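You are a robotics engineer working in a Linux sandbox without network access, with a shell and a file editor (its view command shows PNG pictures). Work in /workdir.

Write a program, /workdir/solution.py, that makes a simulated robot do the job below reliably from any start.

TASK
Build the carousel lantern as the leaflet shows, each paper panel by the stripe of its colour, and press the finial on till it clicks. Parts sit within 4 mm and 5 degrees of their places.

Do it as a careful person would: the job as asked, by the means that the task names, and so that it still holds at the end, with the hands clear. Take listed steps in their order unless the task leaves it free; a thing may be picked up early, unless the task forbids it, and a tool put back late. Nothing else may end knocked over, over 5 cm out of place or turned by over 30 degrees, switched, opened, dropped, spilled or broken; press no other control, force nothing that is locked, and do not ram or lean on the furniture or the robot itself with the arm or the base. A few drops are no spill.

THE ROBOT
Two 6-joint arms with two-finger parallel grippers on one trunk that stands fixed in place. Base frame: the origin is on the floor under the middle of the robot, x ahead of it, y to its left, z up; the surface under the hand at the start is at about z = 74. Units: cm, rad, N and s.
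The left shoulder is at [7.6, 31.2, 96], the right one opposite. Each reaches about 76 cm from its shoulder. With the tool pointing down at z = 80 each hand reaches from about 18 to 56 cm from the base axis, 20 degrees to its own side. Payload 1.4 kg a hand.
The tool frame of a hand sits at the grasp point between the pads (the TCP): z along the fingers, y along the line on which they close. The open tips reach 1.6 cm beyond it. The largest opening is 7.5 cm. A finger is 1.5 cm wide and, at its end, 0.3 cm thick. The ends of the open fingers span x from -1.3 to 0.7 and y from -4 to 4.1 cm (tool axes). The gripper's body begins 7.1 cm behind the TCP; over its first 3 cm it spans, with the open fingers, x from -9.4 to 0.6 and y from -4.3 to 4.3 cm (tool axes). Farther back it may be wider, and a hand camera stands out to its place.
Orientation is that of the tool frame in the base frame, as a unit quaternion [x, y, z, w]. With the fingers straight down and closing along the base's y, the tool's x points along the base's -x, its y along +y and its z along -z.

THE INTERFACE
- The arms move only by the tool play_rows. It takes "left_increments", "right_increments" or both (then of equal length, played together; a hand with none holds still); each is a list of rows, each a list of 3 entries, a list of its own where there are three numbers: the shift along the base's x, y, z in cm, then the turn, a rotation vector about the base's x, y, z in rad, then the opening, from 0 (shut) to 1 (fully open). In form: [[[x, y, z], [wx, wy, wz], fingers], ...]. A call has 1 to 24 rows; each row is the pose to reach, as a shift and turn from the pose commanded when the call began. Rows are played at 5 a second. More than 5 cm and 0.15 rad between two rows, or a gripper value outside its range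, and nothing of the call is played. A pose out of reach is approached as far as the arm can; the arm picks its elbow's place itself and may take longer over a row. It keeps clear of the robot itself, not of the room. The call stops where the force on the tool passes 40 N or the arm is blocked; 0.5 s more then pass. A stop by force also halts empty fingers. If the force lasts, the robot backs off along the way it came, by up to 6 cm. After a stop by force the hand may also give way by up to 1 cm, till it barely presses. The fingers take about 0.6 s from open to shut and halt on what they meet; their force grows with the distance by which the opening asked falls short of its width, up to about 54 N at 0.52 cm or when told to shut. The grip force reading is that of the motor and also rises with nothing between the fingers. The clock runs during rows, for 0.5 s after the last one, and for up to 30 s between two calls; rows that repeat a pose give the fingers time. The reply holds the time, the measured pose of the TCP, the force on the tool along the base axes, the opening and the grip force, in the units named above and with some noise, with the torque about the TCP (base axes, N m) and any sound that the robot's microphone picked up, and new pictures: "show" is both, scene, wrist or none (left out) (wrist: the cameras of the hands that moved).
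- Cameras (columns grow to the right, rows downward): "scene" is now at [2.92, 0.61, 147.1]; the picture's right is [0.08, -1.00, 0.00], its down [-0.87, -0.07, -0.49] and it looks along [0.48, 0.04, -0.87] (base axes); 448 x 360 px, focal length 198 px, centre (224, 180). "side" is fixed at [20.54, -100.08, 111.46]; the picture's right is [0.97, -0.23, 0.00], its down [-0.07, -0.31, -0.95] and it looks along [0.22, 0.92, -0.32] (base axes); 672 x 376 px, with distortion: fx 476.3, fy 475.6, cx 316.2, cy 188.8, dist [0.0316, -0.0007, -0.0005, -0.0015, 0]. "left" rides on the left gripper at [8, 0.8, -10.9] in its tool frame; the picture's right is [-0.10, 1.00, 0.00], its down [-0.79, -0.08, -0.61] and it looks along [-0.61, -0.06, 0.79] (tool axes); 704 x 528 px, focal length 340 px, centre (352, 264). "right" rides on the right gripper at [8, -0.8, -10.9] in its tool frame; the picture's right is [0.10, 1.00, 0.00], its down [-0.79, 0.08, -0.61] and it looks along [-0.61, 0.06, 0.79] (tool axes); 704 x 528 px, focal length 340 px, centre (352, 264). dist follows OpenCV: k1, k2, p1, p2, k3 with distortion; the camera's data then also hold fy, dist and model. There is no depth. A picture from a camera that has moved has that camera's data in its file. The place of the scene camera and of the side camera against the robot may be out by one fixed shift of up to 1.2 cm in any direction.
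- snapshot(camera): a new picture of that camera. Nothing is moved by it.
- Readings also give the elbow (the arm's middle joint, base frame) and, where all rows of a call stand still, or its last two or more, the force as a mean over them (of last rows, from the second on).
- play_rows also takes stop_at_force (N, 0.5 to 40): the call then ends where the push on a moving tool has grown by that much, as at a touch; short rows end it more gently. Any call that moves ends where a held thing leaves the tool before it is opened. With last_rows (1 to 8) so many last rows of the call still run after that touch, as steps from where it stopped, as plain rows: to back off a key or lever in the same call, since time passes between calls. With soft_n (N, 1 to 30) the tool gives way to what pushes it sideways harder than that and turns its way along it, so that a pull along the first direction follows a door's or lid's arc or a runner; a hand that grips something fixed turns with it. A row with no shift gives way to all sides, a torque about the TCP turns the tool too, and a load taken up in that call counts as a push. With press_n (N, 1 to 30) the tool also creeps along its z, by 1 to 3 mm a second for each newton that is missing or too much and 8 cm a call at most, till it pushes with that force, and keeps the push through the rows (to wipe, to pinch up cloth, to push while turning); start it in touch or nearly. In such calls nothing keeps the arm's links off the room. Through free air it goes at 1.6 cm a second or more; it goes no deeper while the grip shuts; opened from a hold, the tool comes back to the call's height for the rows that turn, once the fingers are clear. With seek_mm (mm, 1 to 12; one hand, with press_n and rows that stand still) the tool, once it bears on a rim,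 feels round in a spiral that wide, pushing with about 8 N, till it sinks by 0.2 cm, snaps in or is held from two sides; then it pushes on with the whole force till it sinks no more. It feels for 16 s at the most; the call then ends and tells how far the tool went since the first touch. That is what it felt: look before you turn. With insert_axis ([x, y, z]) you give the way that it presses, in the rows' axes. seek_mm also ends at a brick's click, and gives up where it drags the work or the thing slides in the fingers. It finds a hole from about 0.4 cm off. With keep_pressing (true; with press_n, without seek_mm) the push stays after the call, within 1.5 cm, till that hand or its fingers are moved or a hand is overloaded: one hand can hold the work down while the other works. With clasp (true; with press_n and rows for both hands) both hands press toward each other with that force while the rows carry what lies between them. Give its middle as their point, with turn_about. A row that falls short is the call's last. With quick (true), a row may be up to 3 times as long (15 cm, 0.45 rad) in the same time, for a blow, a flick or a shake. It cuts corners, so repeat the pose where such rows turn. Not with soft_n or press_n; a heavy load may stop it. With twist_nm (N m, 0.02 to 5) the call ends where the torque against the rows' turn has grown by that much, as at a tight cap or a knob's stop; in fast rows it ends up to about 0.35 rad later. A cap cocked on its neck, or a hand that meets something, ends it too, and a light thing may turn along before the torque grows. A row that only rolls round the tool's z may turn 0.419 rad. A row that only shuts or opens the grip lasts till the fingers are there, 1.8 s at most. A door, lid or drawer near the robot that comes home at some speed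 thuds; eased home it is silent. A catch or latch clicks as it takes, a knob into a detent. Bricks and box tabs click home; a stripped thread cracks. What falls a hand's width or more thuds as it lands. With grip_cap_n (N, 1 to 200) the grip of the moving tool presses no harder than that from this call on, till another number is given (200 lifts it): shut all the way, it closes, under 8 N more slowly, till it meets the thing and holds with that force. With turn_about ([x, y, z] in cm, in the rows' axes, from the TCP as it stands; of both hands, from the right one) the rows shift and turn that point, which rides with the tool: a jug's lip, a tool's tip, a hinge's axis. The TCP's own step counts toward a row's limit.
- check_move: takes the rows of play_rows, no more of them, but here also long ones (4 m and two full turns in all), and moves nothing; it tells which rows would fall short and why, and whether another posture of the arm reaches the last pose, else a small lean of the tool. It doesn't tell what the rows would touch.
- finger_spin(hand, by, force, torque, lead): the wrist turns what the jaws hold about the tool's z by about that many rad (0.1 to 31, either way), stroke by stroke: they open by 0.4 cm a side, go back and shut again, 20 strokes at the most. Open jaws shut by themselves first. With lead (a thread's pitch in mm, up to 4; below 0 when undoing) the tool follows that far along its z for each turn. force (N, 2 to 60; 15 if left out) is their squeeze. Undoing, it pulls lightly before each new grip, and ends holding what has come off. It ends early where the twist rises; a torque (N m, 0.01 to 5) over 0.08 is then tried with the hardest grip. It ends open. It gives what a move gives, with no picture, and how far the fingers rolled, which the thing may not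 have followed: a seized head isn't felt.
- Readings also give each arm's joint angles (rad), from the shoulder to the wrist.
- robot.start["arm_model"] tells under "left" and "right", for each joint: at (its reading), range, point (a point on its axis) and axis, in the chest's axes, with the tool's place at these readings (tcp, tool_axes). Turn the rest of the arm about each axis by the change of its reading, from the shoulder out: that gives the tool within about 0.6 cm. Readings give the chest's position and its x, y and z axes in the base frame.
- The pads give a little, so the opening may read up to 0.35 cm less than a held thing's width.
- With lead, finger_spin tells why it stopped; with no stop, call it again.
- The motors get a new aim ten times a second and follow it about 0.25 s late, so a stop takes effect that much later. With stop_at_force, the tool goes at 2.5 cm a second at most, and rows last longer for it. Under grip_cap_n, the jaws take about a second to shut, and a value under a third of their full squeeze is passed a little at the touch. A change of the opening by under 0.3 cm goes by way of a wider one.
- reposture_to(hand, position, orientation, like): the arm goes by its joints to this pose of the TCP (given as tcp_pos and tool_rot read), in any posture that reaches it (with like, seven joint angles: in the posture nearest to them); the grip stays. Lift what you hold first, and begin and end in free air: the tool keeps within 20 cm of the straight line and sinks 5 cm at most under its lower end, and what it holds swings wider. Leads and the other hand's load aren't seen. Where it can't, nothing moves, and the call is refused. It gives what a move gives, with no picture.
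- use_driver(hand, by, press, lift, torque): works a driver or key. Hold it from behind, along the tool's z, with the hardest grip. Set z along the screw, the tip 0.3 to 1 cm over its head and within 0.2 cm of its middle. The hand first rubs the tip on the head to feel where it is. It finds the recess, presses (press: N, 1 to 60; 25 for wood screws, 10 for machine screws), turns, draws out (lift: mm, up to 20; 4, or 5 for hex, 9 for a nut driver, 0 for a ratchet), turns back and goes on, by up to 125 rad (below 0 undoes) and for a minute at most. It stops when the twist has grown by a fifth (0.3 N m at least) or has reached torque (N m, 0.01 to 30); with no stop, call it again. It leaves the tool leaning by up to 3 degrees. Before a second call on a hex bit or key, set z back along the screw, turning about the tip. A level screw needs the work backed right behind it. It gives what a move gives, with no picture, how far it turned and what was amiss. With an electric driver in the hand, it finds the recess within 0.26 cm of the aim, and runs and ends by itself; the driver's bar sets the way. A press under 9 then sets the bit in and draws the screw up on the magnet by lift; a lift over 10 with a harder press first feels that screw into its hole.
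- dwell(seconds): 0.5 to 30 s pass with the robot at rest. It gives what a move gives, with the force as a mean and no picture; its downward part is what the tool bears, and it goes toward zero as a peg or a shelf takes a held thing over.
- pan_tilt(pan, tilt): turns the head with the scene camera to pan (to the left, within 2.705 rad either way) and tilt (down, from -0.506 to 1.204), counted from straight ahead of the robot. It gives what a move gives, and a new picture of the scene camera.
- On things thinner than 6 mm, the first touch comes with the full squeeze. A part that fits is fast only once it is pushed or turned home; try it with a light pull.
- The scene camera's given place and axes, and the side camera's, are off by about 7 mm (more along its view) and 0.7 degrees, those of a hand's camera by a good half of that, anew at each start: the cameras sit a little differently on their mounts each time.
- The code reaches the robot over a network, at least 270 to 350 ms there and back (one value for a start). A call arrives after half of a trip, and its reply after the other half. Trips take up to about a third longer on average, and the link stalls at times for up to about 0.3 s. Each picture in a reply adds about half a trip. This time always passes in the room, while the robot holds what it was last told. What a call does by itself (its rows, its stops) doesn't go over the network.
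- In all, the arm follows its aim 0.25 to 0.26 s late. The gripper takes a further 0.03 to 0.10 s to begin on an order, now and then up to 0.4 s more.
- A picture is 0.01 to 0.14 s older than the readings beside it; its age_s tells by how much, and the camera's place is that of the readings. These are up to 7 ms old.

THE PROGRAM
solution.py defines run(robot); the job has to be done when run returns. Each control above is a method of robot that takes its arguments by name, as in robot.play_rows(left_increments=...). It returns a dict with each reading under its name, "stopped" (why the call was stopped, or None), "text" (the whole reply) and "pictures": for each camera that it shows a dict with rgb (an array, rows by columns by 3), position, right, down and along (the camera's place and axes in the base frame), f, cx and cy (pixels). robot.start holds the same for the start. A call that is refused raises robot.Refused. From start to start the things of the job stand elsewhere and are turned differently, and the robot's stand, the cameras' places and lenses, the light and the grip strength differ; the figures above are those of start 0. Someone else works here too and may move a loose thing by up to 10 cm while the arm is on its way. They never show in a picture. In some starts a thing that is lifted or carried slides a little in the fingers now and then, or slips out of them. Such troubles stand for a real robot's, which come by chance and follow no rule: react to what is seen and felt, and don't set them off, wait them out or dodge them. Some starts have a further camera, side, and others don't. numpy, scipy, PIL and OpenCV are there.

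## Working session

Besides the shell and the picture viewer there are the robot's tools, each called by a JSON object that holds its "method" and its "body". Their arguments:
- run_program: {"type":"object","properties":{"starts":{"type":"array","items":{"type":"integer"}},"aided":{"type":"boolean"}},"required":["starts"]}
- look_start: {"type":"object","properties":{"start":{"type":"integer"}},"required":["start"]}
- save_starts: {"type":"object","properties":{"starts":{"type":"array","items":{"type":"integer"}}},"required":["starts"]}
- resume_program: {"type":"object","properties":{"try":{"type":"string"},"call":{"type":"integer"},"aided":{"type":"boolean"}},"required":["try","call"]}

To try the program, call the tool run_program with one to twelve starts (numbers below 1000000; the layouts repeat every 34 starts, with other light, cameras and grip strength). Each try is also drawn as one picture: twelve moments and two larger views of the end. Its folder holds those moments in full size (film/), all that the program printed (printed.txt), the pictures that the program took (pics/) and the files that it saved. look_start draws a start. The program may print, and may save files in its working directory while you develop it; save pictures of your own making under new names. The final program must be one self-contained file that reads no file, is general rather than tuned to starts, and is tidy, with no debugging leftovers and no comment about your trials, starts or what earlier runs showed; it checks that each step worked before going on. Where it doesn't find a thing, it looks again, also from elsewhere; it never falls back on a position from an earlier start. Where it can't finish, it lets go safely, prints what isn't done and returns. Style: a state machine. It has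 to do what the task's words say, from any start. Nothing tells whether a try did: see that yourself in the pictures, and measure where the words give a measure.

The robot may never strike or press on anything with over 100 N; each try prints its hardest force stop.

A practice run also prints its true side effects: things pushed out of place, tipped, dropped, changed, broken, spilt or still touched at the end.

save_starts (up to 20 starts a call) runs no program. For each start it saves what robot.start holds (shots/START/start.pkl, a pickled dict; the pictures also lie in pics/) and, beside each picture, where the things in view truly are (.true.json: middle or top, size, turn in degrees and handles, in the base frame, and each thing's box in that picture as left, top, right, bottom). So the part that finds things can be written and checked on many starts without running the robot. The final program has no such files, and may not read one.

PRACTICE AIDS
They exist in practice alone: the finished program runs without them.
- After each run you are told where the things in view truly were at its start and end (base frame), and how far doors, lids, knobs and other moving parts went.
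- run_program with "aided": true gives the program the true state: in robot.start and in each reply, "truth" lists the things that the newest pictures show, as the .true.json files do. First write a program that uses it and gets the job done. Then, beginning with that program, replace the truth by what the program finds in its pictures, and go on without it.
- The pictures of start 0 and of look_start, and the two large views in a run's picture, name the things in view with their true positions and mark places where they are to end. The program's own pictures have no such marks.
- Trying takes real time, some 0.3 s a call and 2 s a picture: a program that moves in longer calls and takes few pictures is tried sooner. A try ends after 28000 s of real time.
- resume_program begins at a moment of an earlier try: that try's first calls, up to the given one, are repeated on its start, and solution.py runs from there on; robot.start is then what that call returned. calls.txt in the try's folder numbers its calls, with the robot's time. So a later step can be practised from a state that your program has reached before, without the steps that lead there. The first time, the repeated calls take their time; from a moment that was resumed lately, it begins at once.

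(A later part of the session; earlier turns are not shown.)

```bash
cd /workdir && cat src/parts.py
```

```text
# ---------------------------------------------------------------- the parts, and how they may be held

UNNOTICED = np.array([0.08, 0.08, 0.08, 0.008, 0.008, 0.008])      # how far anything may have shifted unseen
SLIDE = np.array([0.1, 0.03, 0.1, 0.006, 0.04, 0.006])             # how a part shifts between the pads (tool axes)
SNUG = np.array([0.03, 0.03, 0.01, 0.003, 0.003, 0.02])            # the play of a tenon in its hole
ON_EDGE = (0.4, 0.22)                                              # how a part on uneven ground is raised and tilted


def resting(height, count=1, span=2 * math.pi, lean=0.0):
    """Poses on a level surface: with the origin this high, leaning so far, and turned in equal steps."""
    yaws = (np.arange(count) - (count - 1) / 2) * span / count
    return [pose(height * UP, rot_z(yaw) @ rot_y(lean)) for yaw in yaws]


class Thing(Body):
    """Something on the table. It is searched for in steps of `step`; its height and tilt vary by `wobble`."""

    def __init__(self, kit, name, shape, rests, step, wobble=(0.003, 1e-4)):
        super().__init__(kit.world, name, shape)
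        self.kit, self.rests, self.step, self.wobble = kit, np.array(rests), step, wobble
        self.balls = shape_balls(shape)
        self.is_stowed = False      # it stands in a hole or a slot, and moves only with its parent
        self.last_seen = None

    def on_the_level(self, shift, turn, wobble):
        """The covariance of a move over the surface that the thing stands on."""
        return self.spread((shift, shift, wobble[0], wobble[1], wobble[1], turn), pose(self.pose()[:3, 3]))

    def leeway(self):
        """Covariances of how it may have moved since it was last seen: as a rule, and at worst."""
        return self.on_the_level(0.08, 0.008, (0.003, 1e-4)), self.on_the_level(1.2, 0.1, self.wobble)

    def is_sure(self):
        base = self.kit.base
        return self.is_known() and base.is_known() and np.trace(self.world.doubt(base, self)[:3, :3]) < 0.45 ** 2


class Grip:
    """A tool pose in a part's frame that puts the pads, this far beyond the TCP, on a point."""

    def __init__(self, point, yaw, pitch, depth, cost=0.0, roll=0):
        self.cost = cost + abs(roll) / 6
        self.pose, self.squared = (pose(np.array(point, float) - depth * R[:, 2], R)
                                   for R in (down(yaw * DEGREE, pitch * DEGREE, turn * DEGREE) for turn in (roll, 0)))


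class Part(Thing):
    """A piece of the lantern. Its `tips` go `entry` deep into its place; it is lifted by `lift` to come free."""

    sides, width, spare, force = 24, 1.0, 2.4, 54
    lift, entry, tips = 2.0, 1.0, [(0.0, 0.0, 0.0)]
    aim = (0.08, 0.08, 0.2, 0.03, 0.03, 0.3)      # how well it is lined up over its place
    ways_in = ("plain", "stir")
    fits_snugly = False

    def __init__(self, kit, name, shape, rests, step=0.8, wobble=(0.03, 0.005)):
        super().__init__(kit, name, shape, rests, step, wobble)
        self.turns = [pose(turn=rot_z(2 * math.pi * k / self.sides)) for k in range(self.sides)]
        self.mouth = pose(np.mean(self.tips, 0))
        self.is_placed, self.home, self.bad_holds = False, None, []
        body = Solids([(shape, HERE)])
        hand = kit.rig.arms[0].hand_balls(self.width + self.spare)
        self.grips = [g for g in self.ways_to_hold() if body.gap(moved_balls(g.pose, hand)) > 0.25]

    def ways_to_hold(self):
        raise NotImplementedError

    def places(self):
        """The poses in which the part may end."""
        raise NotImplementedError

    def next_places(self):
        return self.places()

    def bearers(self):
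        """The things to be measured when the part goes to its place."""
        return [self.kit.base]

    def nearest_place(self, goal):
        """The end pose, as now known, that is most like this one."""
        place = min(self.places(), key=lambda T: distance(T, goal))
        if self.sides > 4:
            return place @ pose(turn=rot_z(yaw_of(inv(place) @ goal)))
        return min((place @ turn for turn in self.turns), key=lambda T: angle(T, goal))

    def over(self, goal):
        """How far the tips are from where they belong: the most that one is off to the side, and too high."""
        miss = apply(inv(goal) @ self.pose(), self.tips) - self.tips
        return float(np.hypot(miss[:, 0], miss[:, 1]).max()), float(miss[:, 2].max())

    def leeway(self):
        unnoticed = self.spread(UNNOTICED)
        if isinstance(self.parent, Arm):
            slide = self.spread(SLIDE, self.parent.tool)
            return slide + 0.1 * unnoticed, 30 * slide
        if self.is_stowed:
            return (0.1 * unnoticed, 0 * unnoticed) if self.is_snug else (unnoticed, 9 * unnoticed)
        return unnoticed, self.on_the_level(1.0, 0.1, ON_EDGE)


class Light(Part):
    sides, width, spare, force, entry = 36, 3.6, 2.0, 30, WELL_DEPTH
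    aim = (0.08, 0.08, 0.2, 0.04, 0.04, 0.3)

    def ways_to_hold(self):
        return [Grip((0, 0, 1.25 + 0.004 * abs(pitch)), 0, pitch, 1.2, abs(pitch - 20) / 20, roll)
                for pitch in (-30, -15, 0, 15, 28, 38, 46) for roll in (0, -9, 9, -17, 17)]

    def places(self):
        wells = [self.kit.base.pose() @ pose((0, y, -WELL_DEPTH)) for y in (-WELL, WELL)]
        taken = [light.pose() for light in self.kit.lights if light.is_placed and light is not self]
        return [well for well in wells if all(distance(well, T) > 2.5 for T in taken)]


class Spindle(Part):
    width, lift, entry, tips = 1.6, TENON + 1.0, TENON, [(0.0, 0.0, -TENON)]
    ways_in, fits_snugly = ("stir",), True

    def ways_to_hold(self):
        return [Grip((0, 0, 1.9), 0, pitch, 0.6, abs(pitch - 28) / 20) for pitch in (-30, -15, 15, 28, 38, 46)]

    def places(self):
        return [self.kit.base.pose()]


class Carousel(Part):
    width, lift, entry, tips = 1.4, 4.5, 1.5, [(0.0, 0.0, -1.5)]

    def ways_to_hold(self):
        return [Grip((0, 0, 1.3), 0, pitch, 0.9, abs(pitch - 15) / 20) for pitch in (0, 15, 28, 38, 46)]

    def places(self):
        return [pose(apply(self.kit.spindle.pose(), SPINDLE_HEIGHT * UP), self.kit.base.pose()[:3, :3])]

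    def bearers(self):
        return [self.kit.base, self.kit.spindle]


class Post(Part):
    sides, width, spare, lift, entry, tips = 1, 1.8, 2.0, TENON + 1.0, TENON, [(0.0, 0.0, -TENON)]
    aim = (0.08, 0.08, 0.2, 0.03, 0.03, 0.025)
    ways_in, fits_snugly = ("stir", "lean"), True

    def ways_to_hold(self):
        return [Grip((0, 0, z), yaw, pitch, 0.3, z / 5 + abs(pitch - 28) / 25) for yaw in (0, 90, 180, 270)
                for z in (4, 6.5, 9, 11.5) for pitch in (-70, -55, -40, -20, 0, 15, 28, 40, 52, 65, 78)]

    def places(self):
        sockets = [self.kit.base.pose() @ pose(turn=rot_z(k * QUARTER)) @ pose((-SOCKET, SOCKET, 0)) for k in range(4)]
        taken = [post.pose() for post in self.kit.posts if post.is_placed and post is not self]
        return [socket for socket in sockets if all(distance(socket, T) > 2.5 for T in taken)]

    def next_places(self):
        """The socket that is hardest to get at from the rack's side, while few posts are in the way."""
        side = math.copysign(0.5, self.kit.rack.pose()[1, 3])
        return [max(self.places(), key=lambda T: T[0, 3] - side * T[1, 3])]


class Panel(Part):
    sides, width, spare, lift, entry = 2, 0.35, 2.4, 3.6, POST_HEIGHT
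    tips = [(0.0, -PANEL_HALF, 0.0), (0.0, PANEL_HALF, 0.0)]
    aim = (0.06, 0.08, 0.2, 0.015, 0.03, 0.008)
    ways_in = ("rock", "stir")

    def __init__(self, kit, colour):
        super().__init__(kit, colour + " panel", panel_shape(colour), resting(0.17, 24, lean=QUARTER), 1.2)
        self.colour = colour

    def ways_to_hold(self):
        return [Grip((0, y, PANEL_HEIGHT - 0.7), 90, pitch, 0.8, abs(y) / 4 + abs(pitch - 15) / 40)
                for y in (-4.5, -2.2, 0, 2.2, 4.5) for pitch in (-45, -30, -15, 0, 15, 30, 45, 55, 65, 75)]

    def places(self):
        return [self.kit.base.pose() @ pose(turn=rot_z(STRIPES.index(self.colour) * QUARTER)) @ pose((SOCKET, 0, 0))]


class Frame(Part):
    sides, width, spare, lift, entry = 4, 1.8, 2.4, 2.5, 1.3
    tips = [(x, y, 0.0) for x in (-SOCKET, SOCKET) for y in (-SOCKET, SOCKET)]
    aim = (0.1, 0.1, 0.2, 0.015, 0.015, 0.01)

    def ways_to_hold(self):
        return [Grip((x, 0, 0.62 + 0.003 * pitch), 0, pitch, 1.25, abs(pitch - 10) / 20)
                for x in (-3.1, 2.4) for pitch in (0, 12, 24, 36)]

    def places(self):
        return [self.kit.base.pose() @ pose((0, 0, POST_HEIGHT))]


class Finial(Part):
    width, spare, entry = 2.8, 2.0, 1.0

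    def ways_to_hold(self):
        return [Grip((0, 0, 2.05), 0, pitch, 0.8, abs(pitch - 10) / 20) for pitch in range(-105, 121, 15)]

    def places(self):
        return [self.kit.frame.pose() @ pose((0, 0, FRAME_THICKNESS))]

    def bearers(self):
        return [self.kit.base, self.kit.frame]


class Bar(Part):
    """The rack's bar, which holds the posts and serves as a handle."""

    sides, width, spare, lift = 2, 3.2, 2.0, 0.0

    def ways_to_hold(self):
        return [Grip((x, 0, 1.35), 0, pitch, 0.9, abs(pitch - 20) / 20)
                for x in (-9.5, -5.8, 0, 5.8, 9.5) for pitch in (0, 15, 28, 40)]


class Kit:
    """All things on the table, and the search for them in a picture."""

    def __init__(self, rig):
        self.rig, self.world = rig, rig.world
        self.trunk = Body(self.world, "trunk", trunk_shape())
        self.world.put(self.trunk, HERE, np.zeros(6))
        self.table = Thing(self, "table", table_shape(), resting(0.0, 5, 0.25), 2.0)
        self.leaflet = Thing(self, "leaflet", leaflet_shape(), resting(0.0, 9, 0.9, 0.49), 2.0, (0.3, 0.02))
        self.base = Thing(self, "base", base_shape(), resting(BASE_TOP - TABLE_Z, 36), 1.5)
        self.rack = Thing(self, "rack", rack_shape(), resting(BOARD_TOP - TABLE_Z, 36), 1.5)
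        self.tray = Thing(self, "tray", tray_shape(), resting(BOARD_TOP - TABLE_Z, 9, 1.2), 1.5)
        self.lights = [Light(self, "tea light %d" % k, light_shape(), resting(0.0)) for k in (1, 2)]
        self.spindle = Spindle(self, "spindle", spindle_shape(), resting(0.8, 24, lean=QUARTER))
        self.carousel = Carousel(self, "carousel", carousel_shape(), resting(4.7), 1.0, (1.2, 0.06))
        self.posts = [Post(self, "post %d" % k, post_shape(), resting(0.9, 36, lean=QUARTER)) for k in (1, 2, 3, 4)]
        self.panels = [Panel(self, colour) for colour in RACK_ORDER]
        self.frame = Frame(self, "top frame", frame_shape(), resting(0.9, 12, QUARTER), 1.0, (0.4, 0.05))
        self.finial = Finial(self, "finial", finial_shape(), resting(0.0) + resting(1.35, 16, lean=QUARTER))
        self.steps = [self.lights, [self.spindle], [self.carousel], self.posts, self.panels, [self.frame], [self.finial]]

        self.stow(Bar(self, "rack's bar", bar_shape(), []), self.rack, pose((0, BAR_Y, 0)), 0.1 * SNUG)
        self.stow(self.spindle, self.rack, pose((*SPINDLE_AT, TENON + 0.05)), 1.3 * SNUG)
        for post, x in zip(self.posts, RACK_SLOTS):
            self.stow(post, self.rack, pose((x, BAR_Y, TENON + 0.05)), 1.3 * SNUG)
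        self.stow_panels()

    def stow(self, part, parent, local, sigma, is_snug=True):
        self.world.put(part, local, sigma, parent)
        part.is_stowed, part.is_snug = True, is_snug

    def stow_panels(self):
        for panel, x in zip(self.panels, RACK_SLOTS):
            self.stow(panel, self.rack, pose((x, PANEL_Y, 0)), (0.08, 0.12, 0.02, 0.002, 0.03, 0.01), False)

    def sort_panels(self, picture):
        """Tells by their colours which panel stands in which slot of the rack."""
        slots = np.array([inv(picture.camera.pose()) @ panel.pose() for panel in self.panels])
        scores = {panel: picture.colour_score(panel.shape.spots[panel.shape.spots[:, 2] > 10], slots, 1.0)
                  for panel in self.panels}
        self.panels[:] = max(itertools.permutations(self.panels),
                             key=lambda order: sum(scores[panel][k] for k, panel in enumerate(order)))
        log('  order', [p.colour for p in self.panels], np.array([scores[p] for p in self.panels]))  #D
        self.stow_panels()

    def loose(self):
        """What stands about by itself, the big things first."""
        parts = [part for step in self.steps for part in step if not part.is_stowed and not isinstance(part.parent, Arm)]
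        return [self.base, self.rack, self.tray] + parts

    def carriers(self, thing, points):
        """For points of the table: the height of the surface that this thing would find there, and whose it is."""
        heights, owners = np.full(len(points), TABLE_Z), np.full(len(points), None)
        for carrier, half in ((self.tray, BOARD_HALF), (self.rack, BOARD_HALF), (self.base, BASE_HALF)):
            if isinstance(thing, Part) and carrier.is_known():
                on = (np.abs(apply(inv(carrier.pose()), points)[:, :2]) < half).all(1)
                heights[on], owners[on] = carrier.pose()[2, 3], carrier
        return heights, owners

    def resting_poses(self, thing, centre=None, step=None):
        """All poses in which a thing may rest within the robot's view, or near a point."""
        step = step or thing.step
        low, high = ((17, -75), (85, 62)) if centre is None else (centre[:2] - 13, centre[:2] + 13)
        points = np.mgrid[low[0]:high[0]:step, low[1]:high[1]:step, 0:1].reshape(3, -1).T
        points[:, 2] = self.carriers(thing, points)[0]
        poses = np.tile(thing.rests, (len(points), 1, 1))
        poses[:, :3, 3] += np.repeat(points, len(thing.rests), 0)
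        return poses

    def guesses(self, picture, thing, centre=None):
        """The likeliest poses of a thing by the colours in a picture, where no other thing stands."""
        others = Solids([(b.shape, b.pose()) for b in self.world.things() if not b.rides_on(thing) and b is not self.table])
        likeliest = picture.likeliest(thing, self.resting_poses(thing, centre), thing.step)
        log('    guess', thing.name, [(round(s, 2), *T[:2, 3].round().tolist()) for s, T in likeliest])  #D
        return [T for score, T in likeliest if score > 0.7 * likeliest[0][0]
                and (not isinstance(thing, Part) or others.gap(moved_balls(T, thing.balls)) > -0.9)]

    def discover(self, picture, thing, centre=None):
        """Searches a picture for a thing and measures it; the world stays as it is if the thing is not found."""
        before = thing.parent, thing.local, self.world.covariance.copy()
        for T in self.guesses(picture, thing, centre):
            heights, owners = self.carriers(thing, around(T[:3, 3], 1.7))
            self.world.put(thing, T, np.zeros(6))
            wobble = np.maximum(thing.wobble, ON_EDGE) if np.ptp(heights) > 0.1 else thing.wobble
            self.world.covariance[thing.slots, thing.slots] = thing.on_the_level(thing.step, 0.12, wobble)
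            if picture.locate(thing, GOOD_FIT):
                if owners[-1] in (self.rack, self.base):
                    self.world.attach(thing, owners[-1])
                return True
        thing.parent, thing.local, self.world.covariance = before
        return False

    def spot(self, picture, thing):
        """Measures a thing where it is thought to be or, if it is loose and not there, nearby."""
        if not thing.is_known():
            return self.discover(picture, thing)
        found = picture.locate(thing)
        if found is False and thing in self.loose():
            return self.discover(picture, thing, thing.pose()[:3, 3])
        return found


# ---------------------------------------------------------------- choosing hands and grips

HOVER = 1.8
NOBODY = np.zeros((0, 4))
PASSING = 7.0      # the cost of passing a part from hand to hand
MEETING = np.array([36.0, 0.0, 102.0])


def effort(room, *tools):
    """A cost for having the tool at all these poses; infinite where it cannot be."""
    joints = [room.arm.joints_for(T) for T in tools]
    cost = max(strain(q) for q in joints)
    for q in joints if cost < math.inf else ():
        gap = room.gap(q)
        if gap < 0.05:
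            return math.inf
        cost += 1.5 * max(0.0, 0.8 - gap)
    return cost


def cheapest(options):
    return min(options, key=lambda option: option[0], default=(math.inf,))


def picks(arm, part):
    """The ways in which the arm can take the part: cost, grip and the tool's pose in the part's frame."""
    room = Room(arm, part.width + part.spare, ignore=[part], partner=NOBODY)
    found = []
    for grip, turn in itertools.product(part.grips, part.turns):
        tool = part.pose() @ turn @ grip.pose
        cost = effort(room, tool, backed_off(tool), shifted(tool, part.lift * UP))
        if cost < math.inf:
            found.append((cost + grip.cost, grip, turn @ grip.pose))
    return sorted(found, key=lambda option: option[0])


class Placing:
    """The ways in which the hands can get a part to one of some places."""

    def __init__(self, part, places):
        self.part, self.places, self.rig = part, places, part.kit.rig
        self.rooms = {arm: Room(arm, part.width + part.spare / 2, ignore=[part], partner=NOBODY) for arm in self.rig.arms}
        self.hands = {arm: arm.hand_balls(part.width + part.spare) for arm in self.rig.arms}
        self.by_grip = {}

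    def direct(self, arm, hold):
        """The least cost of placing the part with this hold, and the part's pose then."""
        options = []
        for goal in (place @ turn for place in self.places for turn in self.part.turns):
            tool = goal @ hold
            above = shifted(tool, (self.part.entry + HOVER) * UP)
            options.append((effort(self.rooms[arm], tool, backed_off(tool, 2.5), above), goal))
        return cheapest(options)

    def cost(self, arm, grip):
        if (arm, grip) not in self.by_grip:
            self.by_grip[arm, grip] = self.direct(arm, grip.pose)[0]
        return self.by_grip[arm, grip]

    def passing(self, starts, limit=math.inf):
        """The best way on from one of these (cost, arm, hold) by the other hand.

        Gives the cost, that arm and hold, the other hand's hold and the part's pose when it is passed.
        """
        part, best = self.part, (limit,)
        pairs = [(cost + PASSING + grip.cost + self.cost(self.rig.other(arm), grip), arm, hold, turn @ grip.pose)
                 for cost, arm, hold in starts for grip in part.grips for turn in part.turns[::1 + part.sides // 12]]
        for cost, arm, hold, new_hold in sorted(pairs, key=lambda pair: pair[0]):
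            if cost + 1.0 >= best[0]:
                break
            price, *meeting = self.meeting(arm, hold, new_hold)
            best = cheapest([best, (cost + price, arm, hold, new_hold, *meeting)])
        return best if len(best) > 1 else (math.inf,)

    def passing_twice(self, starts):
        """The same, where the part has to come back to the first hand in a new hold."""
        for cost, arm, hold in starts[:12]:
            middles = []
            for grip, turn in itertools.product(self.part.grips, self.part.turns[::1 + self.part.sides // 6]):
                price, *meeting = self.meeting(arm, hold, turn @ grip.pose)
                if price < math.inf:
                    middles.append((cost + PASSING + price, self.rig.other(arm), turn @ grip.pose, *meeting))
            best = self.passing([middle[:3] for middle in middles])
            for _, _, new_hold, meeting in middles if best[0] < math.inf else ():
                if new_hold is best[2]:
                    return best[0], arm, hold, new_hold, meeting
        return (math.inf,)

    def meeting(self, giver, hold, new_hold):
        """The best pose of the part for the other hand to take it in: cost and pose."""
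        taker, part = self.rig.other(giver), self.part
        wide = part.width + part.spare
        for one, two in ((0.0, 0.0), (0.0, BACK_OFF), (BACK_OFF, 0.0)):
            if balls_gap(moved_balls(backed_off(hold, one), self.hands[giver]),
                         moved_balls(backed_off(new_hold, two), self.hands[taker])) < 1.5:
                return (math.inf,)
        easy = [down(-0.9 * SIDE[arm.hand], 0.8) @ T[:3, :3].T for arm, T in ((giver, hold), (taker, new_hold))]
        mean = Rotation.from_matrix(easy).mean().as_matrix()
        options = []
        for scatter in RANDOM.normal(size=(300, 6)).clip(-2, 2) * [4.0, 4.0, 3.0, 0.5, 0.5, 0.5]:
            T = pose(MEETING + scatter[:3], rot(scatter[3:]) @ mean) @ pose(-(hold[:3, 3] + new_hold[:3, 3]) / 2)
            cost = strain(giver.joints_for(T @ hold)) + 0.6 * tilt_of(T)
            if cost < math.inf:
                options.append((cost + strain(taker.joints_for(T @ new_hold)), T))
        for cost, T in sorted(options, key=lambda option: option[0])[:25]:
            if cost == math.inf:
                break
            for arm, mine, theirs in ((giver, hold, new_hold), (taker, new_hold, hold)):
                waiting = self.rig.other(arm)
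                partner = waiting.balls(waiting.joints_for(T @ theirs), waiting.hand_balls(part.width))
                cost += effort(Room(arm, wide, ignore=[part], partner=partner), T @ mine, backed_off(T @ mine))
            if cost < math.inf and self.rooms[giver].solids.gap(moved_balls(T, shape_balls(part.shape))) > 2.0:
                return cost, T
        return (math.inf,)

    def best_way(self, starts, direct):
        best = cheapest([direct, self.passing(starts, direct[0])])
        return best if best[0] < math.inf else self.passing_twice(starts)

    def best_pick(self):
        """The best way to begin: cost, arm and hold."""
        starts = sorted(((cost, arm, hold, grip) for arm in self.rig.arms for cost, grip, hold in picks(arm, self.part)),
                        key=lambda start: start[0])
        direct = cheapest([(cost + self.cost(arm, grip), arm, hold) for cost, arm, hold, grip in starts])
        return self.best_way([start[:3] for start in starts[:60]], direct)[:3]
```

```bash
cd /workdir && cat src/skills.py src/ex9.py src/debug.py src/truth.py t10.py
```

```text
# ---------------------------------------------------------------- what the hands can do

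ON_PART = (0.2, 0.1, 0.15, 0.03, 0.05, 0.04)       # how well the open fingers are set, in the tool's axes
CLEAR = 0.6                                        # the height over a rim at which a part is lined up
SLIDE = (0.1, 0.02, 0.1, 0.005, 0.04, 0.005)       # how a part may shift between the pads


class Trouble(Exception):
    """A step did not work out."""


class Hands:
    """Moving, looking, taking and putting."""

    def __init__(self, rig, kit):
        self.rig, self.kit, self.world = rig, kit, rig.world

    # ---- moving

    def go(self, arm, q, grip=None):
        """Takes the arm to a posture by a free way; the other arm makes room if it has to."""
        if grip is not None and abs(grip - arm.grip) > 0.3:
            arm.fingers(grip)
        for attempt in range(3):
            room = Room.now(arm)
            way = room.route(arm.joints, q) if room.gap(q) > -0.1 else None
            log('go', arm.hand, way and len(way), 'gap', room.gap(q), 'from', room.gap(arm.joints))  #D
            if way is None:
                if attempt == 0 and self.rig.other(arm).held is None:
                    self.rest(self.rig.other(arm))
            elif arm.follow(room.paced(way), rest=2):
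                return
        raise Trouble("the %s arm finds no way" % arm.hand)

    def rest(self, arm):
        side = SIDE[arm.hand]
        room = Room.now(arm)
        q = arm.joints_for(pose((24, 38 * side, 108), down(0.0, 0.5)))
        way = room.route(arm.joints, q)
        log('rest', arm.hand, way and len(way))  #D
        if way is not None:
            arm.follow(room.paced(way))

    def withdraw(self, arm):
        arm.glide(Room(arm).way_out(arm.tool), 0.9)

    def make_room(self, arm, *tools):
        """Sends the other arm away if it is near any of these poses."""
        partner = self.rig.other(arm)
        joints = [q for q in map(arm.joints_for, tools) if q is not None]
        if partner.held is None and any(balls_gap(arm.balls(q), partner.balls()) < 3.0 for q in joints):
            self.rest(partner)

    def carry(self, arm, poses, step=0.7, free=True):
        """Takes the held part along straight lines through these poses."""
        path, start = [], arm.tool
        for T in poses:
            goal = T @ inv(arm.held.local)
            piece = arm.line(goal, step, start)
            if piece is None:
                raise Trouble("the place of the %s is out of reach" % arm.held.name)
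            path, start = path + piece, goal
        return arm.follow(path, free=free)

    # ---- looking

    def look(self, arm, *bodies):
        picture = self.rig.look(arm)
        return {body: picture.locate(body) for body in bodies}

    def view(self, arm, points, reach, wish, bodies, partner=None):
        """Takes a camera to where it sees these points, and measures the bodies; None if it has no such view."""
        q = best_view(arm, points, reach, wish, bodies[-1:], partner)
        if q is None:
            log('no view')  #D
            return None
        self.go(arm, q)
        return self.look(arm, *bodies)

    def watch(self, arm, goal):
        """Sets the free hand's camera to see, from the side, how the held part goes into its place."""
        part, watcher = arm.held, self.rig.other(arm)
        tools = [shifted(goal, height * UP) @ inv(part.local) for height in (0.0, part.entry + HOVER)]
        tools.append(backed_off(tools[0], 7.0))
        busy = np.vstack([arm.balls()] + [arm.balls(q) for q in map(arm.joints_for, tools) if q is not None])
        mouth = apply(goal, (part.mouth + part.entry) * UP)
        sight = mouth - (tools[1] @ arm.camera.local)[:3, 3]
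        bearing = math.atan2(sight[1], sight[0])

        def wish(azimuth, slant):
            return 4 * math.cos(azimuth - bearing) ** 2 + ((slant - 60 * DEGREE) / 0.3) ** 2

        points = np.vstack([around(mouth + 0.2 * UP, part.span), around(mouth + 2 * UP, part.span)])
        q = best_view(watcher, points, 17.0 + part.span, wish, [part], busy)
        if q is None:
            log('no watch')  #D
            return []
        self.go(watcher, q, OPEN)
        return [watcher]

    # ---- taking

    def take(self, arm, part, hold):
        """Grips a part that stands, lies or is held by the other hand."""
        giver = self.rig.other(arm) if self.rig.other(arm).held is part else None
        bearers = [part.parent] if isinstance(part.parent, Body) else []
        tool = part.pose() @ hold
        before = Room(arm, part.width + part.spare, partner=None if giver else NOBODY).way_out(tool)
        self.make_room(arm, tool, before)
        self.go(arm, arm.joints_for(before), part.width + part.spare)
        if self.look(arm, *bearers, part)[part] is False:
            log('NOT SEEN', part.name)  #D
        if not arm.glide(part.pose() @ hold, 0.8):
            raise Trouble("the hand does not get to the " + part.name)
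        self.look(arm, *bearers, part)
        arm.settle(HERE, part.pose() @ hold, ON_PART, tries=4)
        log('set', show(inv(part.pose() @ hold) @ arm.tool))  #D
        arm.fingers(0.0, part.force)
        log('grip', part.name, arm.opening, arm.reply[arm.hand + '_grasp_force'])  #D
        if abs(arm.opening - part.width + 0.1) > 0.3:
            arm.fingers(part.width + part.spare)
            self.withdraw(arm)
            raise Trouble("the fingers missed the " + part.name)
        if giver is not None:
            giver.fingers(part.width + part.spare)
            giver.held = None
        self.world.attach(part, arm)
        arm.held = part
        self.world.loosen(part, (0.06, 0.12, 0.06, 0.02, 0.02, 0.02), arm.tool)
        self.look(arm, part)
        if giver is not None:
            self.withdraw(giver)
        else:
            arm.glide(shifted(arm.tool, part.lift * UP), 0.5, free=False)
        self.world.loosen(part, SLIDE, arm.tool)
        self.look(arm, part)
        log('held', show(inv(hold) @ inv(part.local)))  #D

    def pass_on(self, giver, new_hold, meeting):
        part, taker = giver.held, self.rig.other(giver)
        self.make_room(giver, meeting @ inv(part.local))
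        self.go(giver, giver.joints_for(meeting @ inv(part.local)))
        self.look(giver, part)
        self.take(taker, part, new_hold)

    # ---- putting

    def measure(self, arms, goal):
        """Looks at the held part and its place; gives the place as it is now known."""
        part = arms[0].held
        for arm in arms:
            self.look(arm, *part.bearers(goal), part)
        return part.nearest_place(goal)

    def bring(self, arm, goal):
        """Brings the held part over its place; gives the arms that see it, and the place."""
        part = arm.held
        tools = [shifted(goal, height * UP) @ inv(part.local) for height in (part.entry + HOVER, 0.0)]
        self.make_room(arm, *tools)
        self.go(arm, arm.joints_for(tools[0]))
        self.world.loosen(part, SLIDE, arm.tool)
        goal = self.measure([arm], goal)
        arms = [arm] + self.watch(arm, goal)
        return arms, self.measure(arms, goal)

    def line_up(self, arms, goal, lead=HERE):
        """Sets the part's mouth on the arc that leads down to the rim of its place."""
        arm, part = arms[0], arms[0].held
        mouth = pose(part.mouth * UP)
        above = pose(part.entry * UP) @ lead
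        self.carry(arm, [shifted(goal @ above, -CLEAR * arm.fall(part.local @ mouth))], 0.5)
        for attempt in range(4):
            goal = self.measure(arms, goal)
            target = part.local @ mouth, goal @ above @ mouth, part.aim, CLEAR
            log('  lined', 10 * (arm.miss(*target)[0] * part.aim)[:3], np.degrees((arm.miss(*target)[0] * part.aim)[3:]))  #D
            if arm.is_at(*target):
                break
            arm.settle(*target)
        return goal

    def let_go(self, arm, parent):
        part = arm.held
        arm.fingers(part.width + part.spare / 2)
        self.world.attach(part, parent)
        arm.held = None
        self.world.loosen(part, (0.08, 0.08, 0.15, 0.015, 0.015, 0.015))
        self.withdraw(arm)
def setup(robot):
    spy=instrument(robot);rig=Rig(spy);w=rig.world
    for a in rig.arms:
        a.follow(Room(a).paced([a.joints,inverse(a.hand,pose([13,53*SIDE[a.hand],101],down(1.2*SIDE[a.hand],.2)))]))
    spy.pan_tilt(pan=0.0,tilt=1.05);rig.look_from_above();T=spy.truth;T=T['things'] if isinstance(T,dict) else T
    kit=kit_from_truth(rig,T);H=Hands(rig,kit);base=kit.base;P=base.pose()[:3,3]
    for a in rig.arms:
        s=SIDE[a.hand]
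        for d,az,el in ((34,-45*s,40),(27,-85*s,45),(27,-10*s,35)): H.view(a,around(P,8),d,liking(az*DEGREE,el*DEGREE),[base])
        H.rest(a)
    L=rig.arms[0];H.view(L,around(kit.rack.pose()[:3,3]+3*UP,9),32,liking(-.3,.7),[base,kit.rack]+kit.posts+[kit.spindle,kit.rack])
    return rig,kit,H
def fetch(H,p,places):
    b=Placing(p,places).best_pick()
    log('==== FETCH',p.name,b[0],len(b)>1 and b[1].hand,'cpu',_time.process_time())
    if b[0]==math.inf: return None
    arm=b[1];H.take(arm,p,b[2])
    for k in range(3):
        P=Placing(p,places);hold=inv(p.local);c,goal=P.direct(arm,hold);way=P.best_way([(0.0,arm,hold)],(c,))
        if len(way)==1: break
        log('== PASS',way[0],c);H.pass_on(arm,way[3],way[4]);arm=H.rig.other(arm)
    return arm,goal
def depth(H,arms,goal,tag):
    p=arms[0].held;m=pose(p.mouth*UP);e0=inv(goal@pose(p.entry*UP)@m)@p.pose()@m
    goal=H.measure(arms,goal);e=inv(goal@pose(p.entry*UP)@m)@p.pose()@m
    log('>>',tag,p.name,show(e),'byread',10*e0[:3,3],'F',np.array(arms[0].reply[arms[0].hand+'_contact_force']),'lag',1e3*(arms[0].aim-arms[0].calm()));return goal,-e[2,3]
V=dict(a=(0,0,'o',.3,'wig'),b=(.1,.2,'i',.3,'sweep'),c=(.1,.2,'o',.3,'sweep'),d=(.06,.2,'o',.3,'zig'),e=(.1,.2,'i',.3,'all'),f=(.1,.2,'o',.65,'sweep'),
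  g=(.1,.2,'s',.3,'sweep'),h=(.06,.2,'i',.3,'zig'),u=(0,0,'o',.5,'none'),x=(0,0,'o',.3,'across'))
def attempt(H,arms,goal,kind):
    arm=arms[0];p=arm.held;up=lambda h:pose((p.entry+h)*UP);tilt,e,way,push,style=V[kind];m=pose(p.mouth*UP)
    out=goal[:3,:3].T@(goal[:3,3]-shoulder(arm.hand));out=unit(out*[1,1,0])
    u={'o':out,'i':-out,'s':np.cross(UP,out)}[way];r=.4
    if isinstance(p,Post): u=unit(np.sign(u));r=.85;e*=1.3
    else: e*=.8
    c=pose(r*u+p.mouth*UP);tip=lambda a,e:pose(-e*u)@c@pose(turn=rot(a*np.cross(UP,u)))@inv(c)
    goal=H.line_up(arms,goal,tip(tilt,e));pt=p.local@m;R=goal[:3,:3];U=R@u;W=np.cross(UP,U)
    h=(p.pose()@m)[2,3]-(goal@up(0)@tip(tilt,e)@m)[2,3];D=arm.fall(pt)*(h+tilt*r+push)
    if style=='all': H.carry(arm,[goal@up(-.4)@tip(tilt,e),goal@up(-.45)@tip(tilt,-.2),goal@up(-.7)@tip(tilt*.6,-.1)],.15,False)
    if style=='none': arm.feel(pt,[D])
    if style=='sweep': S=D+U*(e+.3);arm.feel(pt,[D,D,S,S,S-.3*UP-.2*U])
    if style=='zig': S=D+U*(e+.3);arm.feel(pt,[D,D,D+.15*U+.2*W,D+.3*U-.2*W,S+.2*W,S-.1*UP-.2*W,S-.3*UP-.2*U],.45)
    if style=='wig': arm.feel(pt,[D,D]+[D+(.1+.02*k)*(math.cos(2.4*k)*U+math.sin(2.4*k)*W)-.03*k*UP for k in range(10)]+[D-.3*UP],.6)
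    if style=='across': X=R[:,0];arm.feel(pt,[D,D,D+.25*X-.1*UP,D-.25*X-.2*UP,D+.25*X-.3*UP,D-.3*UP],.25)
    return depth(H,arms,goal,kind)
def seat(H,arms,goal):
    arm=arms[0];p=arm.held;last=0
    while p.pose()[2,3]-goal[2,3]>4:
        H.carry(arm,[shifted(goal,(p.pose()[2,3]-goal[2,3]-3.2)*UP)],.5,False);goal,d=depth(H,arms,goal,'down')
        if last>d-1: raise Trouble('stuck')
        last=d
    H.carry(arm,[shifted(goal,-.2*UP)],.3,False);goal,d=depth(H,arms,goal,'seat')
    return goal
def release(H,arms,goal):
    arm=arms[0];p=arm.held;H.let_go(arm,H.kit.base)
    for a in arms: H.look(a,*p.bearers(goal),p)
    log('>> DONE',p.name,show(inv(p.nearest_place(goal))@p.pose()))
def put(H,p,places,kinds,tests=0,keep=False):
    f=fetch(H,p,places)
    if f is None: return False
    arms,goal=H.bring(*f)
    for k,kind in enumerate(kinds):
        goal,d=attempt(H,arms,goal,kind)
        if d>.27 and k>=tests: break
        H.carry(arms[0],[shifted(p.pose(),(d+1.2)*UP)],.4,False)
    else: raise Trouble('no insertion')
    goal=seat(H,arms,goal)
    if keep: return arms,goal
    release(H,arms,goal);return True
def run(robot):
    import traceback
    try:
        rig,kit,H=setup(robot);x,y=kit.base.pose()[:2,3];rx,ry=kit.rack.pose()[:2,3]
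        key=min(MODES,key=lambda k:np.linalg.norm(np.array(k)-[x,y,rx,ry]));mode=MODES[key];log('MODE',mode)
        if mode==1:
            p=kit.posts[0];put(H,p,[min(p.places(),key=lambda T:T[0,3]-T[1,3])],'cbdfahe'*3+'cbf'*2,21)
        if mode==2:
            put(H,kit.spindle,kit.spindle.places(),'cbgdha'*2+'cbf'*2,12)
            p=kit.carousel;f=fetch(H,p,p.places());arm=f[0];o=rig.other(arm)
            H.rest(o);H.go(arm,arm.joints_for(pose([36,-4*SIDE[o.hand],100],down(1.2*SIDE[o.hand],1.35))))
            for az,sl in ((-1.7*SIDE[o.hand],1.3),(-1.1*SIDE[o.hand],1.2)): H.view(o,around(p.pose()[:3,3],1),14,liking(az,sl),[p])
            H.rest(o);arms,goal=H.bring(*f)
            goal,d=attempt(H,arms,goal,'u');goal=seat(H,arms,goal);release(H,arms,goal)
        if mode==3:
            for p in kit.posts[:2]: put(H,p,[min(p.places(),key=lambda T:T[0,3]-.1*T[1,3])],'cbfdh'*2)
            p=min(kit.panels,key=lambda p:p.side()[0,3]);put(H,p,p.places(),'xuxuxxxxxx',5)
        if mode==4:
            p=kit.finial;arm=rig.arms[1]
            H.view(arm,around(kit.frame.pose()[:3,3],7),26,liking(),[kit.finial,kit.frame])
            arms,goal=put(H,p,p.places(),'uaua',0,True);arm=arms[0];pt=p.local
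            for F in (4,8,12,17,23,30,38):
                push=arm.levers(pt)[2]*-F/STIFFNESS;c=arm.calm()
                ok=arm.send(arm.in_steps([c+push+FRICTION*np.sign(push)*[0,1,1,0,0,0]]*3));arm.note(arm.joints_in(arm.reply));arm.strained()
                goal,d=depth(H,arms,goal,'press%d'%F);log('heard',rig.heard,ok)
                if rig.heard or not ok: break
            arm.send(arm.in_steps([arm.calm()]*2));release(H,arms,goal)
        a=rig.arms[0];H.rest(a);T=forward(a.hand,a.aim);log('before re',a.aim*1e3-a.read*1e3)
        r=rig.call('reposture_to',hand=a.hand,position=(T[:3,3]+[0,0,1]).tolist(),orientation=Rotation.from_matrix(T[:3,:3]).as_quat().tolist());a.aim=inverse(a.hand,shifted(T,UP));log('after re',(a.aim-a.read)*1e3)
        for s in (1,-1,1,-1): a.follow([a.joints+s*.02*k for k in range(1,5)]);log('trail',(a.aim-a.read)*1e3,a.trail[int(s<0)]*1e3)
    except Exception: log(traceback.format_exc())
    log('END cpu',_time.process_time())
MODES={(39.7,-2.3,46.5,29.5):1,(34.3,2.8,41.5,34.5):1,(43.7,-7.7,41.5,24.5):1,(42.4,-10.1,41.5,19.5):1,
(44.0,-14.1,41.5,19.5):2,(42.2,-.2,41.5,29.5):2,(36.1,-7.5,41.5,24.5):2,(43.1,-11.4,41.5,19.5):3,(42.4,-2.6,42.3,30.4):3,(43.1,-10.2,41.5,19.5):3,
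(46.2,-18,46.5,14.5):4,(43.8,-5.6,46.5,24.5):4}

import pickle as _pk, os as _os, time as _time, zlib as _zl
_LOG=open('log.txt','a')
_T=[0.0];_N=[0]
def log(*a):
    with np.printoptions(precision=1,suppress=True,linewidth=200):
        print('%4.0f'%_T[0],*[('%.2f'%x if isinstance(x,float) else x) for x in a],file=_LOG,flush=True)
def show(T):
    return 'mm[%.1f %.1f %.1f] deg[%.1f %.1f %.1f]'%(*10*T[:3,3],*np.degrees(rotvec(T[:3,:3])))
def dump_state(rig):
    w=rig.world
    return dict(P=w.covariance.copy(),arms=[dict(errors=a.errors.copy(),read=a.read,play=a.play,opening=a.opening,aim=a.aim,trail=a.trail.copy(),lean=a.lean,grip=a.grip,held=a.held and a.held.name) for a in rig.arms],
        bodies=[(n.name,None if n.parent is None else getattr(n.parent,'name',None) or n.parent.hand,n.local,n.slots.start) for n in w.nodes if isinstance(n,Body)])
def instrument(robot):
    class Spy:
        Refused=getattr(robot,'Refused',Exception);start=robot.start;rig=None;calls=0;truth=None
        def __getattr__(s,name):
            def f(**k):
                s.calls+=1;r=getattr(robot,name)(**k)
                if 't' in r: _T[0]=r['t']
                if name=='snapshot': s.data=r['pictures'][k['camera']];s.cam=k['camera'];s.truth=r.get('truth')
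                else:
                    ex=[l for l in r['text'].split('\n') if l and not l.startswith(('left_','right_','chest','head','t:','right joints','left joints','right joints allow','left joints allow'))]
                    if ex or r.get('stopped'): log('NOTE call',s.calls,name,ex,r.get('stopped'))
                return r
            return f
    spy=Spy();init=Picture.__init__;loc=Picture.locate
    def pinit(self,world,*a):
        init(self,world,*a);_N[0]+=1;self.n=_N[0]
        open('p%03d.pkl'%self.n,'wb').write(_zl.compress(_pk.dumps(dict(cam=spy.cam,data={k:v for k,v in spy.data.items() if k!='rgb'},state=dump_state(world.arms[0].rig),rgb=spy.data['rgb'] if spy.cam=='scene' else None,call=spy.calls,truth=spy.truth)),1))
        log('  PIC',self.n,spy.cam,'call',spy.calls)
    def ploc(self,body,*a,**k):
        M=inv(self.camera.pose())@body.pose();f=loc(self,body,*a,**k)
        if f is not None: log('    see' if f else '    MISS',body.name,'%.2f chi %.0f len %.0f'%self.last,show(inv(M)@inv(self.camera.pose())@body.pose()) if f else '')
        return f
    Picture.__init__=pinit;Picture.locate=ploc
    return spy

def kit_from_truth(rig,things):
    kit=Kit(rig);w=rig.world;g=lambda n:[t for t in things if t['name']==n];flat=[.1,.1,.005,1e-4,1e-4,.01]
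    P=lambda t,z,dy=90:pose([*t['centre'][:2],z],rot_z((t['yaw']+dy)*DEGREE))
    w.put(kit.base,P(g('lantern base')[0],BASE_TOP),flat)
    ps=sorted(g('grooved post'),key=lambda t:t['centre'][0]);sp=g('bamboo spindle')[0];R=P(ps[0],BOARD_TOP);R=P(dict(sp,yaw=ps[0]['yaw']),BOARD_TOP)@pose([-8.7,11.5,0]);w.put(kit.rack,R,flat)
    tx,ty=round((R[0,3]-1.5)/5)*5+21,round((R[1,3]+.5)/5)*5-32
    w.put(kit.table,pose([tx,ty,74]),[.3,.3,0,0,0,.003]);w.put(kit.leaflet,pose([tx+2,ty+3,74],rot_y(.49)),[1,1,0,0,0,.03])
    for k,x in enumerate(RACK_SLOTS):
        w.put(kit.posts[k],pose([x,BAR_Y,2.05]),[.04,.04,.03,.004,.004,.02],kit.rack)
        w.put(kit.panels[STRIPES.index(RACK_ORDER[k])],pose([x,8.5,0]),[.08,.1,.02,.002,.03,.01],kit.rack)
    w.put(kit.spindle,pose([8.7,-11.5,2.1]),[.04,.04,.05,.005,.005,.001],kit.rack)
    for b,t in zip(kit.lights,g('tea light')): w.put(b,P(t,t['centre'][2]-.9),[.2,.2,.1,.003+t['tilt']*.012,.003+t['tilt']*.012,.001])
    for t in g('carp carousel'): w.put(kit.carousel,P(t,t['centre'][2]+.67),[.2,.2,.3,.06,.06,.001])
    for t in g('top frame'): w.put(kit.frame,P(t,t['centre'][2]-.9),[.2,.2,.2,.04,.04,.02])
    for t in g('lotus finial'): w.put(kit.finial,P(t,t['centre'][2]-2) if t['tilt']<45 else pose(t['centre'],rot_z(t['yaw']*DEGREE)@rot_y(1.4))@pose([0,0,-2]),[.2,.2,.1,.005,.005,.001])
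    tr=[t for t in g('bamboo board') if t['centre'][1]<0];w.put(kit.tray,P(tr[0],BOARD_TOP) if tr else pose([tx-19.5,ty-31,BOARD_TOP]),[.5,.5,.01,1e-4,1e-4,.03])
    return kit
import tt
exec(open('off.py').read())
for s in map(int,sys.argv[1:]):
    t0=time.time();rig=Rig(Stub(pickle.load(open(f'shots/{s}/start.pkl','rb'))));kit=kit_from_truth(rig,tt.things(s));w=rig.world;out=[]
    parts=kit.lights+[kit.spindle,kit.carousel]+kit.posts+sorted(kit.panels,key=lambda p:p.pose()[0,3])+[kit.frame,kit.finial]
    for p in parts:
        pl=p.places();t1=time.time()
        if isinstance(p,Post): pl=[max(pl,key=lambda T:T[0,3]-.5*T[1,3])]
        P=Placing(p,pl);b=P.best_pick()
        out.append(p.name[:2]+':'+('%s%.0f%s'%(b[1].hand[0],b[0],'' if P.direct(b[1],b[2])[0]<9 else 'H') if b[0]<math.inf else 'NO')+('(%.0fs)'%(time.time()-t1) if time.time()-t1>3 else ''));p.parent=None;p.local=pl[0]
    print(s,kit.base.pose()[:2,3].round(),kit.rack.pose()[:2,3].round(),' '.join(out),'%.0fs'%(time.time()-t0),flush=True)
```

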